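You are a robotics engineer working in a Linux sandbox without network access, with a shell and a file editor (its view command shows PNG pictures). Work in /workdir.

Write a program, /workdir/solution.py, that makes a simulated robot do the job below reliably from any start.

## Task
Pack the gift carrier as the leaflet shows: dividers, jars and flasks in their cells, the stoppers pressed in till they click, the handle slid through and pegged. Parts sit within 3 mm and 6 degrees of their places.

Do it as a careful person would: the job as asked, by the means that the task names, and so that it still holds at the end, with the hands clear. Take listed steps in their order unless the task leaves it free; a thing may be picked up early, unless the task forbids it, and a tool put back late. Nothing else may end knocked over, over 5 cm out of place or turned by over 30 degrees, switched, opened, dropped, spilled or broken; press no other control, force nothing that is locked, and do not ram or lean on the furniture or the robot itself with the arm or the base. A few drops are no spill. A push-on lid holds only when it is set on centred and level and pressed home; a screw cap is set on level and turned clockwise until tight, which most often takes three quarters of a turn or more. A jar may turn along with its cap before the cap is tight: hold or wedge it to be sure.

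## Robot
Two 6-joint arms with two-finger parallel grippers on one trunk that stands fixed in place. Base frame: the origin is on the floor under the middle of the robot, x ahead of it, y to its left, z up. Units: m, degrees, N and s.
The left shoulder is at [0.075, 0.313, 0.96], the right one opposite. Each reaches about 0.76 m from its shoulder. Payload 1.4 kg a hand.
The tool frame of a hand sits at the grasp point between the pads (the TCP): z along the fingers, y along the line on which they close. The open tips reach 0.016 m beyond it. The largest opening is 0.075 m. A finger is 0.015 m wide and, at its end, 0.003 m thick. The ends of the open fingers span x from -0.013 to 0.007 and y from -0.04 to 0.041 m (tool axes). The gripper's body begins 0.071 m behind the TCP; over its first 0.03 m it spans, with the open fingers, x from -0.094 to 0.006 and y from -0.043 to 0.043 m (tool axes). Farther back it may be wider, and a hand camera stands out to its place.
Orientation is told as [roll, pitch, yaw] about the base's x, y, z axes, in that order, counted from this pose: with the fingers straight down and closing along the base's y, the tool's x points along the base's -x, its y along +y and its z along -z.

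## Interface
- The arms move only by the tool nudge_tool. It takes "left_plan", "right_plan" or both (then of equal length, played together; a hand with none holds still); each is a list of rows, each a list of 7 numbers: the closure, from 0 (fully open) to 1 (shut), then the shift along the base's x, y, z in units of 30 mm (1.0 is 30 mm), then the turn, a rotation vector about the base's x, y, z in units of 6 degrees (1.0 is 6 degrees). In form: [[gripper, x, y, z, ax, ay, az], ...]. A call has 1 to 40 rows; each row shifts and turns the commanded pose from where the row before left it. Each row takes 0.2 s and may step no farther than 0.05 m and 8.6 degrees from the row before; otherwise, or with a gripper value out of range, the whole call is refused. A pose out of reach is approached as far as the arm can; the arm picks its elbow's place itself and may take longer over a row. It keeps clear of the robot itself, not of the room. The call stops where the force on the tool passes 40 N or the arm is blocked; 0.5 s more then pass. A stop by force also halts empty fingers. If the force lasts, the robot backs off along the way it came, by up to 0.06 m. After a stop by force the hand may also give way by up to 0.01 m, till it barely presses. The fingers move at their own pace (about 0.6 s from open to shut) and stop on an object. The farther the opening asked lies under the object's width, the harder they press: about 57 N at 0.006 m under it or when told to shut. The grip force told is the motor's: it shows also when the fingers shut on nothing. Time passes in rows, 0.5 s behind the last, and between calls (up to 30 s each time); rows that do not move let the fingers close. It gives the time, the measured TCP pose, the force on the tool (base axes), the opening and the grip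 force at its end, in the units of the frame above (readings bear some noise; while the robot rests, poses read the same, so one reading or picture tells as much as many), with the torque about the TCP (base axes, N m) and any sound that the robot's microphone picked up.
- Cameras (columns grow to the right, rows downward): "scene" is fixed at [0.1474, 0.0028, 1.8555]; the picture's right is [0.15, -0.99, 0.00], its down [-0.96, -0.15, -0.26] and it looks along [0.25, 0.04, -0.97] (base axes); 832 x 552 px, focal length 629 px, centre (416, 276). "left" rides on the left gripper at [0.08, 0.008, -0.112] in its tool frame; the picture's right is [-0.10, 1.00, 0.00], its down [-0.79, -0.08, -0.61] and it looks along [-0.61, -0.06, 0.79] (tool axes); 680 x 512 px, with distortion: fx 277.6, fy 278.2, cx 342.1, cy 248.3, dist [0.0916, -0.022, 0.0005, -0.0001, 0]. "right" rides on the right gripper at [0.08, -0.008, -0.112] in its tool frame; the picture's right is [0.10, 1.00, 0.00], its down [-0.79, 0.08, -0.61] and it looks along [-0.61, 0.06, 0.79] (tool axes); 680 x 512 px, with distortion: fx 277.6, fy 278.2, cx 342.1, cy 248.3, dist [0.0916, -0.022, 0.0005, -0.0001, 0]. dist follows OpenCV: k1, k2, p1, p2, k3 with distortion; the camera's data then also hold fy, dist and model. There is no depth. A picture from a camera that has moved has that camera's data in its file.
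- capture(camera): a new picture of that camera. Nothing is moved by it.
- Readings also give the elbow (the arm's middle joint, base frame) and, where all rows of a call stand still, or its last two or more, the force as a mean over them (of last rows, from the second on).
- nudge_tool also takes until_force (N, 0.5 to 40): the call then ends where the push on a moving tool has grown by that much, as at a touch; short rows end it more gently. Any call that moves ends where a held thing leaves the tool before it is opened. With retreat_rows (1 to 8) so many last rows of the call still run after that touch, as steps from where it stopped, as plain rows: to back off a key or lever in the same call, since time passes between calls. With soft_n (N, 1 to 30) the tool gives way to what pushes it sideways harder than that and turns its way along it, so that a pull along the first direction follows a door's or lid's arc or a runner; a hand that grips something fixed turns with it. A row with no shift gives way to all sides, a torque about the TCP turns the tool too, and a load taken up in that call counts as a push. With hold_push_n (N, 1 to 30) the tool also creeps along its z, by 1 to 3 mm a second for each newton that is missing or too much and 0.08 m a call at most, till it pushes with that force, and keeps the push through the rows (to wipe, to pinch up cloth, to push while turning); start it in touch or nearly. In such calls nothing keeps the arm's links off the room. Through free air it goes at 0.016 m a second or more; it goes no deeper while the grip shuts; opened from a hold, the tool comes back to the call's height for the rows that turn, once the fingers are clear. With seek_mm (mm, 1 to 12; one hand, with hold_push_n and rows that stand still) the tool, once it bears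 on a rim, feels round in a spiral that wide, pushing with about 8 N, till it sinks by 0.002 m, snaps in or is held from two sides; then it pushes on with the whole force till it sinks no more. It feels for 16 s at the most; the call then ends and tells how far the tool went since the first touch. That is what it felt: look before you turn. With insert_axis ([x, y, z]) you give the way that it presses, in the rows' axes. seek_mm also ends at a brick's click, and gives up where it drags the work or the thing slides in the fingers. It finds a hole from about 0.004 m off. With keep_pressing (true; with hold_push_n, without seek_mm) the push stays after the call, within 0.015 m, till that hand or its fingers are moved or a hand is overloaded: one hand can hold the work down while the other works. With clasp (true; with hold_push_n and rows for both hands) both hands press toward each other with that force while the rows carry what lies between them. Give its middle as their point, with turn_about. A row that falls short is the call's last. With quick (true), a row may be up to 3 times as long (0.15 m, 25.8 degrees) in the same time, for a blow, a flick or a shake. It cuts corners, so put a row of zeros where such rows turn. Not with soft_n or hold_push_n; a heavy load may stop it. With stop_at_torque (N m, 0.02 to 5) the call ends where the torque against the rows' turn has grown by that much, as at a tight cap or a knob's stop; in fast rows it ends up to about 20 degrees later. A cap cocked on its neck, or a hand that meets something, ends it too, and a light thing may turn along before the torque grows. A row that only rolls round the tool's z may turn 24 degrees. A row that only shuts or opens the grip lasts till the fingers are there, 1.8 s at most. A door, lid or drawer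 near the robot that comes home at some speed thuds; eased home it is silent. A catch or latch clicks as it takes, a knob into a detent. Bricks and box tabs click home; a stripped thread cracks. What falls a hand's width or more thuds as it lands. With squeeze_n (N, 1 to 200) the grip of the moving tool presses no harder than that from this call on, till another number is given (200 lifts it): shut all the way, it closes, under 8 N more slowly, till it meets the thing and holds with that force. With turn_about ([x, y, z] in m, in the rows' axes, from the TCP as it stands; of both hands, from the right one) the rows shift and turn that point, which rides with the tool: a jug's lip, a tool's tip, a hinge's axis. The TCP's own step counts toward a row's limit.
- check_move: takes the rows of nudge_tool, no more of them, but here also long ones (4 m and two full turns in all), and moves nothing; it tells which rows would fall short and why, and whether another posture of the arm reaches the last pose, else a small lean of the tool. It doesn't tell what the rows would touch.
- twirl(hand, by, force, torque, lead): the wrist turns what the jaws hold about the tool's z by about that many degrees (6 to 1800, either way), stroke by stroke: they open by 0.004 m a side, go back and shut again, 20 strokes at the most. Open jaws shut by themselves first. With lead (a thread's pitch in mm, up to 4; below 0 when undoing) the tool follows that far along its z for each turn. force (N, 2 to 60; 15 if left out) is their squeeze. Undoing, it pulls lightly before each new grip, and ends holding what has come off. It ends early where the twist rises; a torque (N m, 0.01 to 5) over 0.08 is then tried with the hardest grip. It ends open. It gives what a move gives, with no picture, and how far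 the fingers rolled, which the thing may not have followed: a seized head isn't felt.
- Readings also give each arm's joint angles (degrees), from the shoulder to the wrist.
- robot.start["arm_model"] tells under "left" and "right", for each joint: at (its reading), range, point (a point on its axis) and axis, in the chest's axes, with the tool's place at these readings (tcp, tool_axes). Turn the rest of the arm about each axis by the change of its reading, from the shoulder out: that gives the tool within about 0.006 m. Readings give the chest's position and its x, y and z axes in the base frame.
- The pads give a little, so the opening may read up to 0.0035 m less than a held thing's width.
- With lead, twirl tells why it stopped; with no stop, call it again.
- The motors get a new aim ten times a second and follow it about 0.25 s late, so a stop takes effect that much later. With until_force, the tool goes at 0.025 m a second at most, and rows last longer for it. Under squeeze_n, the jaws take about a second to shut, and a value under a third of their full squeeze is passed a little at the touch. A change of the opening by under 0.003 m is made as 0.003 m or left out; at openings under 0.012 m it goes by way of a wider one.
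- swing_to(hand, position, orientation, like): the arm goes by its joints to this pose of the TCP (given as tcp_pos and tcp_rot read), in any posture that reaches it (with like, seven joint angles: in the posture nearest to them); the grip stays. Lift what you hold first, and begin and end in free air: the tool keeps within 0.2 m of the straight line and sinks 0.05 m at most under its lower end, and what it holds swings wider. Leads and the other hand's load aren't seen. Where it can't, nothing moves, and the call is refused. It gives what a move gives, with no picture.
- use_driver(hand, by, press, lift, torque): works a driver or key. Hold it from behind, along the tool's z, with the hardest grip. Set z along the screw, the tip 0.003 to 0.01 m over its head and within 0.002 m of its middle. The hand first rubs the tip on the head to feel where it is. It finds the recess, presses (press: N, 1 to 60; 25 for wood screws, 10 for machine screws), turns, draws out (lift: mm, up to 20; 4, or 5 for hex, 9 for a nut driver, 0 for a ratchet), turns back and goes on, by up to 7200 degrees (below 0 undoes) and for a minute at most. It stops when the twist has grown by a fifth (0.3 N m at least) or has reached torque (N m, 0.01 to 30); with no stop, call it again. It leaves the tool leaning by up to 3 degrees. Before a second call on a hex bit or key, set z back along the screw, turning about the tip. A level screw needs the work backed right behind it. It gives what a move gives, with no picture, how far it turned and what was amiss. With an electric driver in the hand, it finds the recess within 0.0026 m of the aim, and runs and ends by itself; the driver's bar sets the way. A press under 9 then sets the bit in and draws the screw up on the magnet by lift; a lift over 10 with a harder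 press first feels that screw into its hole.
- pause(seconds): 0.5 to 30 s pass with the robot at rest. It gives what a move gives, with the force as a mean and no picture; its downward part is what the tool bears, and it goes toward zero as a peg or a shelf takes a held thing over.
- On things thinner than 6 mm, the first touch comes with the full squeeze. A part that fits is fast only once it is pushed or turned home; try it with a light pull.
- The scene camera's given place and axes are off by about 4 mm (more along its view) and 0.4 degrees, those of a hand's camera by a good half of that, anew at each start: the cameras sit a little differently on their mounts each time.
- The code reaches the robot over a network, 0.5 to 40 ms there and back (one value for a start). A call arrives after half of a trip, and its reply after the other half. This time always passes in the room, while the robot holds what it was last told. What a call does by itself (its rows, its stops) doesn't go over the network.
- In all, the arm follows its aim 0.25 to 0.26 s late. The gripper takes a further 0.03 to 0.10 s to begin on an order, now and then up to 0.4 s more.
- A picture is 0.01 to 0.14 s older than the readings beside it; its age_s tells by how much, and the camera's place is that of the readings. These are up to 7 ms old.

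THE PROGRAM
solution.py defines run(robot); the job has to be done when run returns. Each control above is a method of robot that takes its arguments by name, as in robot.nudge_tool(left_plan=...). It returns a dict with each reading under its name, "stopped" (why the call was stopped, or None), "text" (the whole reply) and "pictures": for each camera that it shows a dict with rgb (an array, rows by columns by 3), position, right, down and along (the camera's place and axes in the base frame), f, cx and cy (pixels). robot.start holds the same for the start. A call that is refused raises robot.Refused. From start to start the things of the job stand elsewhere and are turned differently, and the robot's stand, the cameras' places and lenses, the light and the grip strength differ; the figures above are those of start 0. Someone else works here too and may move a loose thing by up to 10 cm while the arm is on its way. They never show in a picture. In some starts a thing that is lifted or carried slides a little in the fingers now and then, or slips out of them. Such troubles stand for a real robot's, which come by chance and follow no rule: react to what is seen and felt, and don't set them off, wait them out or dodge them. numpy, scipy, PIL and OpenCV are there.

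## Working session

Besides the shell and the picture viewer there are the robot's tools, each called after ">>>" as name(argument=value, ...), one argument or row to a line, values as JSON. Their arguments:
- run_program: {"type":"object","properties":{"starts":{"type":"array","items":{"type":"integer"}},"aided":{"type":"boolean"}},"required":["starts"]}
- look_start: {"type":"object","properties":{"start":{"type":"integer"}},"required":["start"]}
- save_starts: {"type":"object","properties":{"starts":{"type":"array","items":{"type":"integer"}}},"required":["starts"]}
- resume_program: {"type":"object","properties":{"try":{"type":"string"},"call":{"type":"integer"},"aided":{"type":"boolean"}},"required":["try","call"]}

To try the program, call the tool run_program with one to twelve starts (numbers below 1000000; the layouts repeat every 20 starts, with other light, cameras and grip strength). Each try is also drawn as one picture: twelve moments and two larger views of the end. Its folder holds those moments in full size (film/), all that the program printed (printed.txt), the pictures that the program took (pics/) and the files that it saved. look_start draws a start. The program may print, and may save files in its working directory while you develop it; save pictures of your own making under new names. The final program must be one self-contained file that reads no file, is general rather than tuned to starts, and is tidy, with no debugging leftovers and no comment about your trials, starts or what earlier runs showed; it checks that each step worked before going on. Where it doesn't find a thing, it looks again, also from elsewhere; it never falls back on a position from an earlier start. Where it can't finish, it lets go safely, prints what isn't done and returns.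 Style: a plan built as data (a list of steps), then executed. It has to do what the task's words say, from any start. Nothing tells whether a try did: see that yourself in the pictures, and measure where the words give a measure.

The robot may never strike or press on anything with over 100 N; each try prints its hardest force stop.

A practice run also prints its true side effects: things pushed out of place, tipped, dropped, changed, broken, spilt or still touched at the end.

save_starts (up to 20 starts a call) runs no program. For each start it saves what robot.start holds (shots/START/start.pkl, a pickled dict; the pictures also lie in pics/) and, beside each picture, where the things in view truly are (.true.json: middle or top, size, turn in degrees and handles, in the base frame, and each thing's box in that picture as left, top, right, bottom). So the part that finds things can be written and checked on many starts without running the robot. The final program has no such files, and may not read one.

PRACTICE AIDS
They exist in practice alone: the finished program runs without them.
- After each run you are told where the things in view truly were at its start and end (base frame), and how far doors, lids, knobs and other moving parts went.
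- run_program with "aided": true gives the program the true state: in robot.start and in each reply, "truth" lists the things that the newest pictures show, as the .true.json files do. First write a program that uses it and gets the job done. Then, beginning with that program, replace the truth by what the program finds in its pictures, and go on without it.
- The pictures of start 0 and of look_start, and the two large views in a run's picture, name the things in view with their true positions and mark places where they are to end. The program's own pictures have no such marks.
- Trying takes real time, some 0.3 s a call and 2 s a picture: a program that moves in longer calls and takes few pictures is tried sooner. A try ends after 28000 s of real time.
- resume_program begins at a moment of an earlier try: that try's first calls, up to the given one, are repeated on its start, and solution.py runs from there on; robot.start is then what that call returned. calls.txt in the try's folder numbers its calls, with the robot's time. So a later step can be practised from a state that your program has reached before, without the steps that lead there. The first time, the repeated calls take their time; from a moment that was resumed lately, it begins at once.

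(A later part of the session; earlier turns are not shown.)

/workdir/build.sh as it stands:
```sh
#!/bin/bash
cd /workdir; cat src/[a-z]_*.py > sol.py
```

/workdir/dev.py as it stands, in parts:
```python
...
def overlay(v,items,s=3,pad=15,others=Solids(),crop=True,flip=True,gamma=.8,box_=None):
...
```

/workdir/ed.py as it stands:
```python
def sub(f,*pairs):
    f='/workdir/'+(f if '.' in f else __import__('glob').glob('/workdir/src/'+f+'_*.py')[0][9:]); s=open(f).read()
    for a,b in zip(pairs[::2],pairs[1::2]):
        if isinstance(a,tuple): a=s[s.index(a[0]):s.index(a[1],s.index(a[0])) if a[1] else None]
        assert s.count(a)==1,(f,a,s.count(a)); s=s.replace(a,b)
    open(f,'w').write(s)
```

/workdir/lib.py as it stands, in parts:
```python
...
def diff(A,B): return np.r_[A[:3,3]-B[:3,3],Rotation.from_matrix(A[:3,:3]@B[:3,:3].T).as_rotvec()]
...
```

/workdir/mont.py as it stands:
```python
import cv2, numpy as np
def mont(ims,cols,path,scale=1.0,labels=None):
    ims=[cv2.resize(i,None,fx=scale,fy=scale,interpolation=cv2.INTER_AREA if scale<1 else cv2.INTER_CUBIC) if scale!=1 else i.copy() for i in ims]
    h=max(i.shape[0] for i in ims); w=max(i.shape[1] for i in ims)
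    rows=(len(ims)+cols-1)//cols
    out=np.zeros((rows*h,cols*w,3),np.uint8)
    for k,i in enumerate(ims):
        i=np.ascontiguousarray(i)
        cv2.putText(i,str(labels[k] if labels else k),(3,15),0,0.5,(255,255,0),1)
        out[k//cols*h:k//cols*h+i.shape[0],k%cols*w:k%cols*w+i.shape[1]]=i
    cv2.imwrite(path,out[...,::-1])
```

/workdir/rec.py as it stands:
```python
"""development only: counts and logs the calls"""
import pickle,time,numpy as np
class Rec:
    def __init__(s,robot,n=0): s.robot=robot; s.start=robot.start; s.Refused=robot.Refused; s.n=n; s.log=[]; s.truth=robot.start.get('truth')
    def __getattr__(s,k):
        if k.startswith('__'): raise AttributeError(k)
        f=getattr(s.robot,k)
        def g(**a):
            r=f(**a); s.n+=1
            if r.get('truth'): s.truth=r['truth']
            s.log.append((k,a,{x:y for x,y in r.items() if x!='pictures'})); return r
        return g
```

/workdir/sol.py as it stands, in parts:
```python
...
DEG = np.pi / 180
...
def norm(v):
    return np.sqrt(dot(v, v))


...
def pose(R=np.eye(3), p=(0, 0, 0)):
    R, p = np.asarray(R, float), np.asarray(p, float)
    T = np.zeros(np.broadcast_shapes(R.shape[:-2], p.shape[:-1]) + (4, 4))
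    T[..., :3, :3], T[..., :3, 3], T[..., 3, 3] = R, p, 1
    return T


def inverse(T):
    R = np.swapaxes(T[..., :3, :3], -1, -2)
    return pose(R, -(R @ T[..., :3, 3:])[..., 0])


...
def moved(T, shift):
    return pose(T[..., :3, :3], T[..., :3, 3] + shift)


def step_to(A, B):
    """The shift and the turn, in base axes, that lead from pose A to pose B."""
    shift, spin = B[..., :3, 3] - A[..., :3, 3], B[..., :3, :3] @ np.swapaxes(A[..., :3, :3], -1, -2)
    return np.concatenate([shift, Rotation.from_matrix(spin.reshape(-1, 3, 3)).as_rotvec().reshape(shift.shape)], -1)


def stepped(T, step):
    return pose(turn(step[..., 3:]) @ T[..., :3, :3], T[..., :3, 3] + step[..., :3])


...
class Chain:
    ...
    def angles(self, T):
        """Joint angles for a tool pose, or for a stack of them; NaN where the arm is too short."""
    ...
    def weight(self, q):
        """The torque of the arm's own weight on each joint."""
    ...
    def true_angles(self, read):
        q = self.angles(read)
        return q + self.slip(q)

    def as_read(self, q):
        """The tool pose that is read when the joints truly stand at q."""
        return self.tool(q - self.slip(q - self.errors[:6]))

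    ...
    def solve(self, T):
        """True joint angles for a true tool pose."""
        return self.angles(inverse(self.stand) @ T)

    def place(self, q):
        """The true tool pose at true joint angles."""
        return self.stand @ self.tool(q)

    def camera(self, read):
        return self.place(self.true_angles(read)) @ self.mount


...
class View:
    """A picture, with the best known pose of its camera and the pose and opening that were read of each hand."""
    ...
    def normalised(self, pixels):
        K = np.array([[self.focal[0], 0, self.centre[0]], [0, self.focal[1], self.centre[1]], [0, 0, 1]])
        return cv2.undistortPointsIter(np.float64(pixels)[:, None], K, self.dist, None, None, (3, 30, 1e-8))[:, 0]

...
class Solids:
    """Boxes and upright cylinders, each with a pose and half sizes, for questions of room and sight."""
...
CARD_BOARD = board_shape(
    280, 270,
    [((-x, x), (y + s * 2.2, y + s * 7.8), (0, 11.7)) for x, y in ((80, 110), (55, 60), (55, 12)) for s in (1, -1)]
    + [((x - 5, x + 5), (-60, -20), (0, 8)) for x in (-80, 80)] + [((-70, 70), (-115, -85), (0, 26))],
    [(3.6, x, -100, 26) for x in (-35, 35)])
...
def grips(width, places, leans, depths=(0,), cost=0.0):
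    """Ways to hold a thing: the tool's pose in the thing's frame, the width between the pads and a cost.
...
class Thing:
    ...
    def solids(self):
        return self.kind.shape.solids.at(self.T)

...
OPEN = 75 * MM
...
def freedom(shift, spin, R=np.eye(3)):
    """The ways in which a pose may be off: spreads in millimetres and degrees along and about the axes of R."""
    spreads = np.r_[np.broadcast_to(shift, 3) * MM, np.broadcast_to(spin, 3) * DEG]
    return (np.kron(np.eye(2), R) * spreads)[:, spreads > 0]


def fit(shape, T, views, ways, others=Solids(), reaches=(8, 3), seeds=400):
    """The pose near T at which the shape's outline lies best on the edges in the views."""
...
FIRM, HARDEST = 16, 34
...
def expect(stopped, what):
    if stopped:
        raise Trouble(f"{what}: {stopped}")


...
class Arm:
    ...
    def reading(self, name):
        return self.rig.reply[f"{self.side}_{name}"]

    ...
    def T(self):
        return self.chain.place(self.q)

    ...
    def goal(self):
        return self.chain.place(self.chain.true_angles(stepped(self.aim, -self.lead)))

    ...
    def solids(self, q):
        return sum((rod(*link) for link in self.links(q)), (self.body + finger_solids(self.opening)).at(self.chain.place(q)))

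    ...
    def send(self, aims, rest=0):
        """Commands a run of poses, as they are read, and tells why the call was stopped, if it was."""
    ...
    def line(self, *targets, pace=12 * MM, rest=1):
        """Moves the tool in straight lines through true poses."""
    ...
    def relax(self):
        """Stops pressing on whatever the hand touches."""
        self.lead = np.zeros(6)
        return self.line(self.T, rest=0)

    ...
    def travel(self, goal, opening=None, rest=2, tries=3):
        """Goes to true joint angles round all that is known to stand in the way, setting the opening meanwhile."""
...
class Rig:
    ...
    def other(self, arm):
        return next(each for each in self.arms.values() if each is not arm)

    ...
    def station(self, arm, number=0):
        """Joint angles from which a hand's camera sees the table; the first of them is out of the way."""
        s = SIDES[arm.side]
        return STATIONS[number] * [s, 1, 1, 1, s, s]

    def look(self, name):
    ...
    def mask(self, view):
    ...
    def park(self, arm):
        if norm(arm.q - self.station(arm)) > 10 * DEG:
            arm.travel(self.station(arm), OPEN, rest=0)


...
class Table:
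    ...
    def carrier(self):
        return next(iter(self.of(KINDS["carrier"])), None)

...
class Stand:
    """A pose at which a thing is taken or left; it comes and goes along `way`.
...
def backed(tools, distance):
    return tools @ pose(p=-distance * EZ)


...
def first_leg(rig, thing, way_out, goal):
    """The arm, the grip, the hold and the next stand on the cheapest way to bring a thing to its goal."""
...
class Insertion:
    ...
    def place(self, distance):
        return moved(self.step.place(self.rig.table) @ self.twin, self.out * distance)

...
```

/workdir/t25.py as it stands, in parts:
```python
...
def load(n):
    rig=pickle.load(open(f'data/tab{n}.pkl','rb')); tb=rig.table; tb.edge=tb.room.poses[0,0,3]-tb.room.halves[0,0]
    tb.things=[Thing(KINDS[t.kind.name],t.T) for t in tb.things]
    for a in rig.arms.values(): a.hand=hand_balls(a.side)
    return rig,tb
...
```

View /workdir/v/x.jpg

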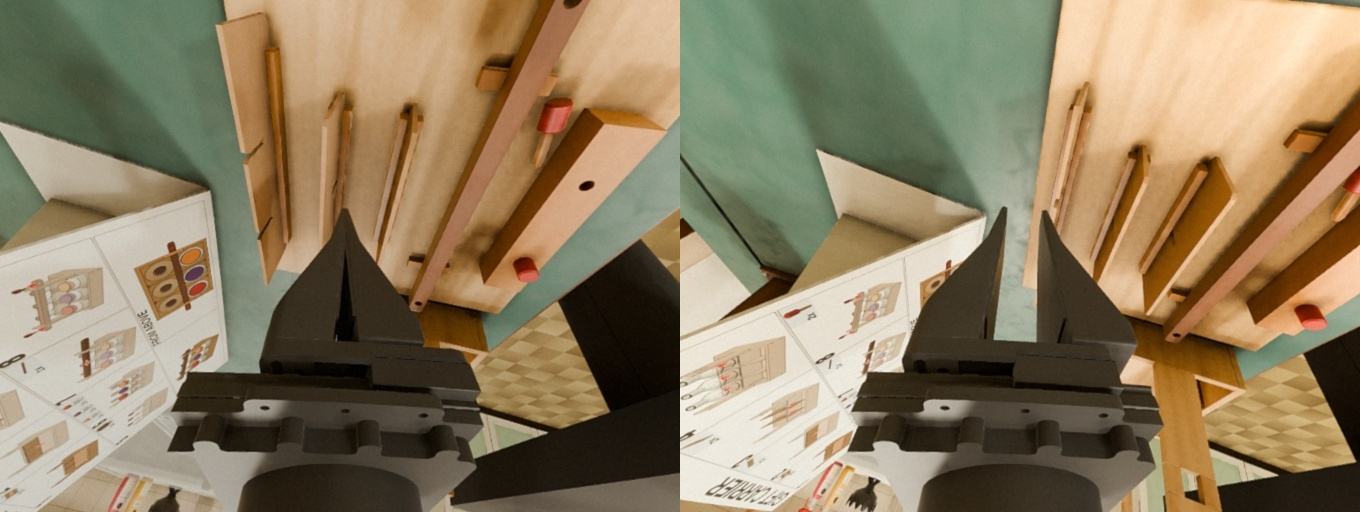

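```bash
cd /workdir; cat src/b_chain.py; cat reb.py
```

```text
# ---------------------------------------------------------------- kinematics

class Chain:
    """Kinematics of one arm, with the errors of its readings.

    Its six angles are the yaw, three pitches, the wrist's swing and the tool's roll. `errors` holds
    the joints' offsets, their sag under the arm's weight, the camera's seat and the arm's stand, six
    numbers each.
    """

    def __init__(self, start, side):
        model = start["arm_model"][side]
        chest = np.array(start["chest axes"]).T
        real = [0, 1, 3, 4, 5, 6]
        points = np.array(model["point"])[real] @ chest.T + start["chest position"]
        axes = unit(np.array(model["axis"])[real] @ chest.T)
        tool = pose(squared_up(chest @ np.array(model["tool_axes"]).T), chest @ model["tcp"] + start["chest position"])
        wrist = points[4] + axes[4] * ((points[5] - points[4]) @ axes[4])
        self.base = np.array([points[0, 0], points[0, 1], points[1, 2]])
        self.links = norm(np.diff([self.base, *points[1:4], wrist], axis=0))
        self.wrist = carry(inverse(tool), wrist[None])[0]
        here = self.angles(tool)
        sign = np.sign(np.sum(self.frames(here)[2] * axes, axis=1))
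        travel = (np.array(model["range"]) - np.array(model["at"])[:, None])[real] * DEG
        ends = here[:, None] + sign[:, None] * travel
        self.low, self.high = ends.min(axis=1), ends.max(axis=1)
        self.low[2] = 8 * DEG
        look = Rotation.from_euler("xyz", [-37.73, 0, 90 + 5.6 * SIDES[side]], degrees=True)
        self.given_mount = pose(look.as_matrix(), [0.0797, 0.0078 * SIDES[side], -0.112])
        self.errors = np.zeros(24)

    def angles(self, T):
        """Joint angles for a tool pose, or for a stack of them; NaN where the arm is too short."""
        R = T[..., :3, :3]
        w = T[..., :3, 3] + R @ self.wrist - self.base
        yaw = heading(w)
        out = np.stack([np.cos(yaw), np.sin(yaw), 0 * yaw], -1)
        z = R[..., 2]
        dip = np.arctan2(-z[..., 2], dot(z, out))
        swing = np.arcsin(np.clip(dot(z, np.cross(EZ, out)), -1, 1))
        across = np.sin(dip)[..., None] * out + np.cos(dip)[..., None] * EZ
        roll = np.arctan2(dot(across, R[..., 1]), -dot(across, R[..., 0]))
        l0, l1, l2, l3 = self.links
        r = norm(w[..., :2]) - l0 - l3 * np.cos(dip)
        h = -w[..., 2] - l3 * np.sin(dip)
        with np.errstate(invalid="ignore"):
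            elbow = np.arccos((r * r + h * h - l1 * l1 - l2 * l2) / (2 * l1 * l2))
        shoulder = np.arctan2(h, r) - np.arctan2(l2 * np.sin(elbow), l1 + l2 * np.cos(elbow))
        return np.stack([yaw, shoulder, elbow, wrap(dip - shoulder - elbow), swing, roll], -1)

    def frames(self, q):
        """The tool's pose, and a point and the axis of each joint."""
        cos, sin = np.cos(q)[..., None], np.sin(q)[..., None]
        out = cos[..., 0, :] * EX + sin[..., 0, :] * EY
        side = np.cross(EZ, out)
        points, dip = [self.base + 0 * out], 0 * q[..., :1]
        for k, length in enumerate(self.links):
            dip = dip + (q[..., k:k + 1] if k else 0)
            ahead = np.cos(dip) * out - np.sin(dip) * EZ
            points.append(points[-1] + length * ahead)
        across = np.sin(dip) * out + np.cos(dip) * EZ
        z = cos[..., 4, :] * ahead + sin[..., 4, :] * side
        y = cos[..., 4, :] * side - sin[..., 4, :] * ahead
        R = np.stack([sin[..., 5, :] * y - cos[..., 5, :] * across, sin[..., 5, :] * across + cos[..., 5, :] * y, z], -1)
        axes = np.stack([EZ + 0 * out, side, side, side, across, z], -2)
        return pose(R, points[-1] - R @ self.wrist), np.stack(points + points[-1:], -2), axes

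    def tool(self, q):
        return self.frames(q)[0]

    def weight(self, q):
        """The torque of the arm's own weight on each joint."""
        tool, points, axes = self.frames(q)
        p = np.moveaxis(points, -2, 0)
        middles = [(p[1] + p[2]) / 2, (p[2] + p[3]) / 2, p[3], p[4], p[4] + 0.06 * tool[..., :3, 2]]
        torque = np.zeros(q.shape)
        for link, (middle, mass) in enumerate(zip(middles, (1.5, 1.0, 0.5, 0.4, 0.7))):
            about = dot(np.cross(middle[..., None, :] - points, -9.81 * mass * EZ), axes)
            torque[..., :link + 2] += about[..., :link + 2]
        return torque

    def slip(self, q):
        """How far the joints truly lie from their readings."""
        return self.errors[:6] + self.errors[6:12] * self.weight(q)

    def true_angles(self, read):
        q = self.angles(read)
        return q + self.slip(q)

    def as_read(self, q):
        """The tool pose that is read when the joints truly stand at q."""
        return self.tool(q - self.slip(q - self.errors[:6]))

    def slack(self, q):
        """How far the joints are from their ends; negative out of reach."""
        q = q - self.errors[:6]
        return np.nan_to_num(np.minimum(q - self.low, self.high - q).min(axis=-1), nan=-1)

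    @property
    def mount(self):
        return stepped(self.given_mount, self.errors[12:18])

    @property
    def stand(self):
        return stepped(np.eye(4), self.errors[18:])

    def solve(self, T):
        """True joint angles for a true tool pose."""
        return self.angles(inverse(self.stand) @ T)

    def place(self, q):
        """The true tool pose at true joint angles."""
        return self.stand @ self.tool(q)

    def camera(self, read):
        return self.place(self.true_angles(read)) @ self.mount


"""rebuilds the views of a run's first tour"""
import harness,pickle,json,glob,os
from dev import *
def rebuild(run):
    ck=min(glob.glob(run+'/ck*.pkl'),key=lambda p:int(os.path.basename(p)[2:-4])); rig=pickle.load(open(ck,'rb'))[0]
    files=[f for f in sorted(glob.glob(run+'/pics/*.png')) if '/000_' not in f]; V=[]
    for f in files:
        name=f.split('_')[-1][:-4]; pic=json.load(open(f[:-4]+'.json')); pic['rgb']=cv2.imread(f)[...,::-1]
        hands={s:(a.chain.as_read(rig.station(a)),OPEN) for s,a in rig.arms.items()}; v=View(name,pic,hands)
        if name=='scene': v.T=rig.overhead
        else:
            a=rig.arms[name]; read=stepped(v.T@inverse(a.chain.given_mount),np.median(a.offsets,axis=0)); k=sum(u.name==name for u in V)+1
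            hands[name]=read,(OPEN if k%2==0 else 0.); v.T=a.chain.camera(read)
        rig.mask(v); V.append(v)
        if name=='scene': break
    return rig,V
```

```bash
cd /workdir; cat > t44.py <<'E'
import harness,sys,json
from dev import *
run=sys.argv[1]; rig=pickle.load(open(f'{run}/{sys.argv[2]}.pkl','rb'))[0]; tb=rig.table; ims=[]
for nm in sys.argv[3:]:
    f=f'{run}/pics/{nm}'; name=nm.split('_')[1]; pic=json.load(open(f+'.json')); pic['rgb']=cv2.imread(f+'.png')[...,::-1]
    v=View(name,pic,{s:(a.chain.as_read(rig.station(a)),OPEN) for s,a in rig.arms.items()}); a=rig.arms[name]
    read=stepped(v.T@inverse(a.chain.given_mount),np.median(a.offsets,axis=0)); v.hands[name]=read,0.018; v.T=a.chain.camera(read); rig.mask(v)
    q=a.chain.true_angles(read); B=tb.boards[1]
    ways=freedom(5,2); ways[:3]+=np.cross(v.T[:3,3]-B[:3,3],ways[3:].T).T
    m=fit(CARD_BOARD,B,[v],ways,tb.solids(),(30,20,10,5,3,2),3000); T=B@inverse(m.T)@v.T
    print(nm,'q',q/DEG,'w',a.chain.weight(q),'score %.2f'%m.score,m.count,'\n  cam err',step_to(v.T,T)*U,'joint err',(a.chain.solve(T@inverse(a.chain.mount))-q)/DEG)
    ims.append(overlay(v,[(CARD_BOARD,B)]+[(t.shape,t.T) for t in tb.things if t.T[1,3]<-.1],s=1,crop=False))
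print(a.chain.errors[:6]/DEG,a.chain.errors[6:12]/DEG)
mont(ims,2,'v/x.jpg')
E
OMP_NUM_THREADS=1 python t44.py runs/026_start21 ck67 088_right 090_right
```

```text
088_right q [  5.58 -46.4   56.29  71.49   6.82 -89.81] w [ 0.   11.28  5.3   0.18 -0.05  0.  ] score 0.72 323 
  cam err [-1.21 -0.13 -1.14  0.12 -0.12 -0.16] joint err [-0.01 -0.27  0.7  -0.57  0.08  0.17]
090_right q [  3.06 -21.92  14.69  89.86   6.86 -92.25] w [ 0.   13.36  5.31  0.15 -0.05 -0.  ] score 0.31 246 
  cam err [ 1.37  0.5   6.79  0.07 -0.16  0.18] joint err [ 0.04  1.89 -5.32  3.29  0.08 -0.14]
[ 0.69  0.51 -0.22 -3.85  0.53  4.76] [ 0.    0.03  0.03  0.42  1.78 -0.  ]
```

View /workdir/v/x.jpg

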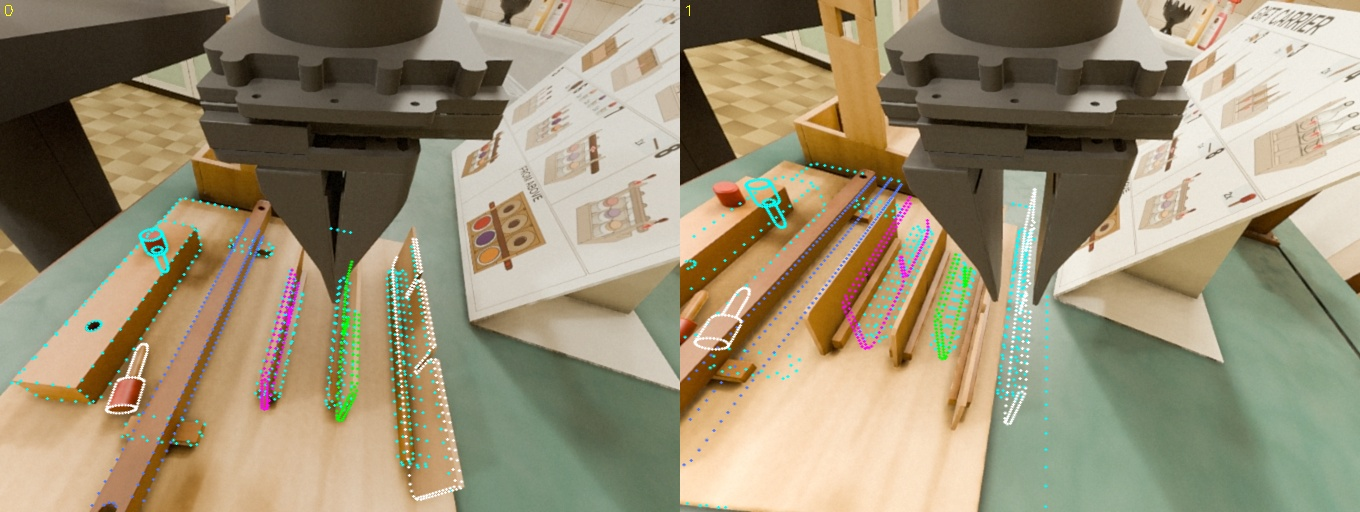

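```bash
cd /workdir; python - <<'E'
s=open('t44.py').read()
s=s.replace("m=fit(CARD_BOARD,B,[v],ways,tb.solids(),(30,20,10,5,3,2),3000); T=","m=max((fit(CARD_BOARD,moved(B,EX*dx*MM),[v],ways,tb.solids().at(pose(p=EX*dx*MM)),(20,10,5,3,2),3000) for dx in range(-40,11,5)),key=lambda m:m.score); m=fit(CARD_BOARD,m.T,[v],ways,Solids(),(8,5,3,2),3000); T=")
open('t44.py','w').write(s)
E
OMP_NUM_THREADS=1 python t44.py runs/026_start21 ck67 090_right; ls runs/025_start1/pics | grep right.png | tr '\n' ' '; cat runs/026_start21/calls.txt | sed -n 68,74p; cat rec.py
```

```text
090_right q [  3.06 -21.92  14.69  89.86   6.86 -92.25] w [ 0.   13.36  5.31  0.15 -0.05 -0.  ] score 0.53 416 
  cam err [17.58 -1.44 27.05  1.07 -4.03  0.14] joint err [-0.32   nan   nan   nan  1.03 -0.29]
[ 0.69  0.51 -0.22 -3.85  0.53  4.76] [ 0.    0.03  0.03  0.42  1.78 -0.  ]
000_right.png 035_right.png 037_right.png 039_right.png 043_right.png 046_right.png 048_right.png 050_right.png 053_right.png 056_right.png 058_right.png 061_right.png 063_right.png 085_right.png 128_right.png 130_right.png 132_right.png 135_right.png 137_right.png 139_right.png 141_right.png 144_right.png 146_right.png 148_right.png 150_right.png 153_right.png 183_right.png 185_right.png 188_right.png 190_right.png 192_right.png 194_right.png 196_right.png 199_right.png 201_right.png 203_right.png 205_right.png 208_right.png 238_right.png 240_right.png 242_right.png 244_right.png 246_right.png 248_right.png 250_right.png 253_right.png 255_right.png 257_right.png 259_right.png 262_right.png 299_right.png 301_right.png 303_right.png 306_right.png 308_right.png 310_right.png 312_right.png 314_right.png 316_right.png 318_right.png 320_right.png 323_right.png 326_right.png 337_right.png 346_right.png 353_right.png 369_right.png 374_right.png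 385_right.png 404_right.png 408_right.png 442_right.png 445_right.png 447_right.png 449_right.png 451_right.png 453_right.png 455_right.png 457_right.png 459_right.png 461_right.png 463_right.png 466_right.png 469_right.png 68 148.6 s nudge_tool
69 152.5 s nudge_tool
70 152.5 s capture
71 154.1 s nudge_tool
72 154.1 s capture
73 155.3 s nudge_tool
74 156.4 s nudge_tool
"""development only: counts and logs the calls"""
import pickle,time,numpy as np
class Rec:
    def __init__(s,robot,n=0): s.robot=robot; s.start=robot.start; s.Refused=robot.Refused; s.n=n; s.log=[]; s.truth=robot.start.get('truth')
    def __getattr__(s,k):
        if k.startswith('__'): raise AttributeError(k)
        f=getattr(s.robot,k)
        def g(**a):
            r=f(**a); s.n+=1
            if r.get('truth'): s.truth=r['truth']
            s.log.append((k,a,{x:y for x,y in r.items() if x!='pictures'})); return r
        return g
```

```bash
cd /workdir; cat > s1.py <<'E'
np.set_printoptions(precision=1,suppress=True,linewidth=200)
tb=rig.table; thing=tb.of(KINDS['long divider'])[0]; step=PACKING[0]
stand=Stand(step.place(tb),tb.carrier.T[:3,:3]@step.way,short=step.short,swing=step.swing)
arm,grip,hold,_=first_leg(rig,thing,40*MM*EZ,stand); rig.park(rig.other(arm)); tool=hold.T@thing.kind.grips[grip]
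def probe(tag):
    v=rig.look(arm.side); B=tb.boards[1]; ways=freedom(5,2); ways[:3]+=np.cross(v.T[:3,3]-B[:3,3],ways[3:].T).T
    m=max((fit(CARD_BOARD,moved(B,EX*dx*MM),[v],ways,tb.solids().at(pose(p=EX*dx*MM)),(20,10,5,3,2),1500) for dx in range(-40,11,10)),key=lambda m:m.score); m=fit(CARD_BOARD,m.T,[v],ways,Solids(),(8,5,3,2),1500); T=B@inverse(m.T)@v.T
    say(tag,'q',arm.q/DEG,'joints',arm.reading('joint angles'),'score %.2f'%m.score,'err',step_to(v.T,T)*U)
arm.travel(arm.chain.solve(backed(tool,BACK_OFF)),0.018); probe('there')
rig.reply=rig.robot.pause(seconds=1.0); probe('paused')
for d in (34,25,17,45):
    arm.line(backed(tool,d*MM),rest=2); probe('back %d'%d)
E
echo '{"script":"/workdir/s1.py"}' > cfg.json
```

```text
(no output)
```

>>> resume_program(
  try="026_start21",
  call=67,
  aided=true,
)

```text
start 21: the program ran to its end; ended at 161 s after 13 calls; force stops 0; side effects: none; picture: runs/027_start21/film.png
truly, at the start (base frame, m): gift carrier middle [0.493, 0.04, 0.846], turned -101.0 degrees; long card divider middle [0.601, -0.252, 0.798], turned -85.0 degrees; carrier handle middle [0.452, -0.265, 0.787], turned -85.0 degrees; small ajvar jar middle [0.468, 0.232, 0.818], turned -90.0 degrees; brandy flask middle [0.568, 0.408, 0.827], turned -90.0 degrees; small plum butter jar middle [0.473, 0.453, 0.818], turned -126.0 degrees; brandy flask middle [0.568, 0.32, 0.827], turned -90.0 degrees; small apricot jar middle [0.468, 0.32, 0.818], turned -90.0 degrees; brandy flask middle [0.568, 0.232, 0.827], turned -90.0 degrees; short card divider middle [0.552, -0.256, 0.798], turned -85.0 degrees; handle peg middle [0.389, -0.235, 0.792], turned -85.0 degrees; short card divider middle [0.504, -0.26, 0.798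], turned -85.0 degrees; handle peg middle [0.425, -0.321, 0.777], turned 19.0 degrees; flask stopper middle [0.351, 0.448, 0.783], turned 162.0 degrees; flask stopper middle [0.407, 0.274, 0.784], turned -5.0 degrees; flask stopper middle [0.358, 0.128, 0.773], turned -71.0 degrees
truly, at the end (base frame, m): gift carrier middle [0.417, -0.007, 0.846], turned -85.0 degrees; long card divider middle [0.601, -0.252, 0.798], turned -85.0 degrees; carrier handle middle [0.452, -0.265, 0.787], turned -85.0 degrees; small ajvar jar middle [0.468, 0.232, 0.818], turned -90.0 degrees; brandy flask middle [0.568, 0.408, 0.827], turned -90.0 degrees; small plum butter jar middle [0.473, 0.453, 0.818], turned -126.0 degrees; brandy flask middle [0.568, 0.32, 0.827], turned -90.0 degrees; small apricot jar middle [0.468, 0.32, 0.818], turned -90.0 degrees; brandy flask middle [0.568, 0.232, 0.827], turned -90.0 degrees; short card divider middle [0.552, -0.256, 0.798], turned -85.0 degrees; handle peg middle [0.389, -0.235, 0.792], turned -85.0 degrees; short card divider middle [0.504, -0.26, 0.798], turned -85.0 degrees; handle peg middle [0.425, -0.321, 0.777], turned 19.0 degrees; flask stopper middle [0.351, 0.448, 0.783], turned 162.0 degrees; flask stopper middle [0.407, 0.274, 0.784], turned -5.0 degrees; flask stopper middle [0.358, 0.128, 0.773], turned -71.0 degrees

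undone [0, 1, 2, 3, 4, 5, 6, 7, 8, 9, 10, 11, 12, 13, 14] calls 80 real 15
```

```bash
cd /workdir; cut -c1-220 runs/027_start21/dev.txt
```

```text
  70 there q [  2.8 -21.3  12.8  90.3   6.8 -92.5] joints [2.1, 67.7, 0.0, 26.7, 80.3, 83.6, -97.2] score 0.66 err [ 5.7  1.  25.   0.2 -5.5  0. ]
  72 paused q [  2.8 -21.6  13.6  89.8   6.9 -92.5] joints [2.1, 67.6, 0.0, 27.2, 80.0, 83.6, -97.2] score 0.60 err [-7.9  0.3 -3.4  0.1  0.  -0.1]
  74 back 34 q [  3.  -22.3  16.6  87.4   6.8 -92.5] joints [2.3, 66.8, 0.0, 30.4, 77.4, 83.6, -97.2] score 0.57 err [-6.8 -1.8 -1.9  0.1 -0.1 -0.3]
  76 back 25 q [  3.2 -21.7  17.2  86.    6.8 -92.4] joints [2.5, 67.2, 0.0, 31.3, 75.9, 83.6, -97.2] score 0.57 err [-6.2 -1.7 -1.6  0.1 -0.1 -0.4]
  78 back 17 q [  3.3 -21.3  18.   84.7   6.9 -92.5] joints [2.6, 67.6, 0.0, 32.1, 74.5, 83.6, -97.2] score 0.53 err [-6.  -2.2 -1.2  0.1 -0.2 -0.3]
  80 back 45 q [  3.  -22.7  16.3  87.9   6.8 -92.5] joints [2.3, 66.5, 0.0, 29.7, 78.2, 83.6, -97.2] score 0.57 err [-6.9  0.7 -3.5  0.2  0.  -0.1]
```

```bash
cd /workdir; cat > t45.py <<'E'
import harness,sys,json,glob,os
from dev import *
for run in sys.argv[1:]:
    ck=max(glob.glob(run+'/ck*.pkl'),key=lambda p:int(os.path.basename(p)[2:-4])); rig=pickle.load(open(ck,'rb'))[0]
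    for s,a in rig.arms.items():
        d=(np.array(a.offsets)-np.median(a.offsets,axis=0))*U; n=norm(d[:,:3])+3*norm(d[:,3:]); print(run[-10:],s,len(d),np.percentile(n,[50,90,97]),[(k,round(n[k],1)) for k in np.flatnonzero(n>1.0)])
E
OMP_NUM_THREADS=1 python t45.py runs/026_start21 runs/025_start1 runs/025_start0 runs/025_start2 | sed 's/np.int64//g; s/np.float64//g'; OMP_NUM_THREADS=1 python - <<'E'
import pickle,harness
from dev import *
L=pickle.load(open('runs/026_start21/log.pkl','rb')); rig=pickle.load(open('runs/026_start21/ck67.pkl','rb'))[0]; c=rig.arms['right'].chain
l=[l for l in L if l['n']==71][0]; print(c.angles(l['aims'])/DEG, c.angles(l['read'])/DEG)
E
```

```text
26_start21 left 28 [0.47 0.75 0.83] []
26_start21 right 29 [0.46 0.7  0.72] []
025_start1 left 79 [0.47 0.63 0.69] []
025_start1 right 83 [0.42 0.66 0.72] []
025_start0 left 70 [0.47 0.63 0.74] []
025_start0 right 64 [0.47 0.65 0.76] []
025_start2 left 99 [0.47 0.67 0.73] []
025_start2 right 85 [0.46 0.65 0.74] []
[[  4.35 -43.05  49.11  78.23   6.49 -95.2 ]
 [  3.05 -32.02  30.06  86.14   6.71 -96.75]
 [  2.19 -24.75  17.53  91.35   6.86 -97.77]] [  2.37 -22.46  13.95  94.09   6.41 -97.02]
```

```bash
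cd /workdir; python - <<'E'
from ed import sub
sub('h','''        steps = step_to(poses[:-1], poses[1:])
        along = np.r_[0, np.cumsum(np.maximum(norm(steps[:, :3]), 0.3 * norm(steps[:, 3:])) + 1e-9)]
''','''        steps, bends = step_to(poses[:-1], poses[1:]), np.abs(np.diff(np.nan_to_num(self.chain.angles(poses)[:, 2])))
        along = np.r_[0, np.cumsum(np.max([norm(steps[:, :3]), 0.3 * norm(steps[:, 3:]), 0.25 * bends], axis=0) + 1e-9)]
''','''        stopped = self.send(aims, rest)
''','''        stopped = self.send(aims, rest + 4 * int(goal[2] < STRETCHED))
''','''FIRM, HARDEST = 16, 34
''','''FIRM, HARDEST = 16, 34
STRETCHED = 28 * DEG
''','''setting the opening meanwhile."""''','''setting the opening meanwhile.

        A stretched arm sways, so it is given more time to come to rest.
        """''')
sub('m','''    thing.step = thing.host = None
    arm.relax()
''','''    thing.step = thing.host = None
''','''        expect(arm.line(moved(arm.goal, way_out)), f"lifting the {thing.kind.name}")
''','''        lifted = moved(arm.goal, way_out)
        expect(arm.relax() or arm.line(lifted), f"lifting the {thing.kind.name}")
''')
E
./build.sh; echo '{"troubles":6}' > cfg.json
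```

```text
(no output)
```

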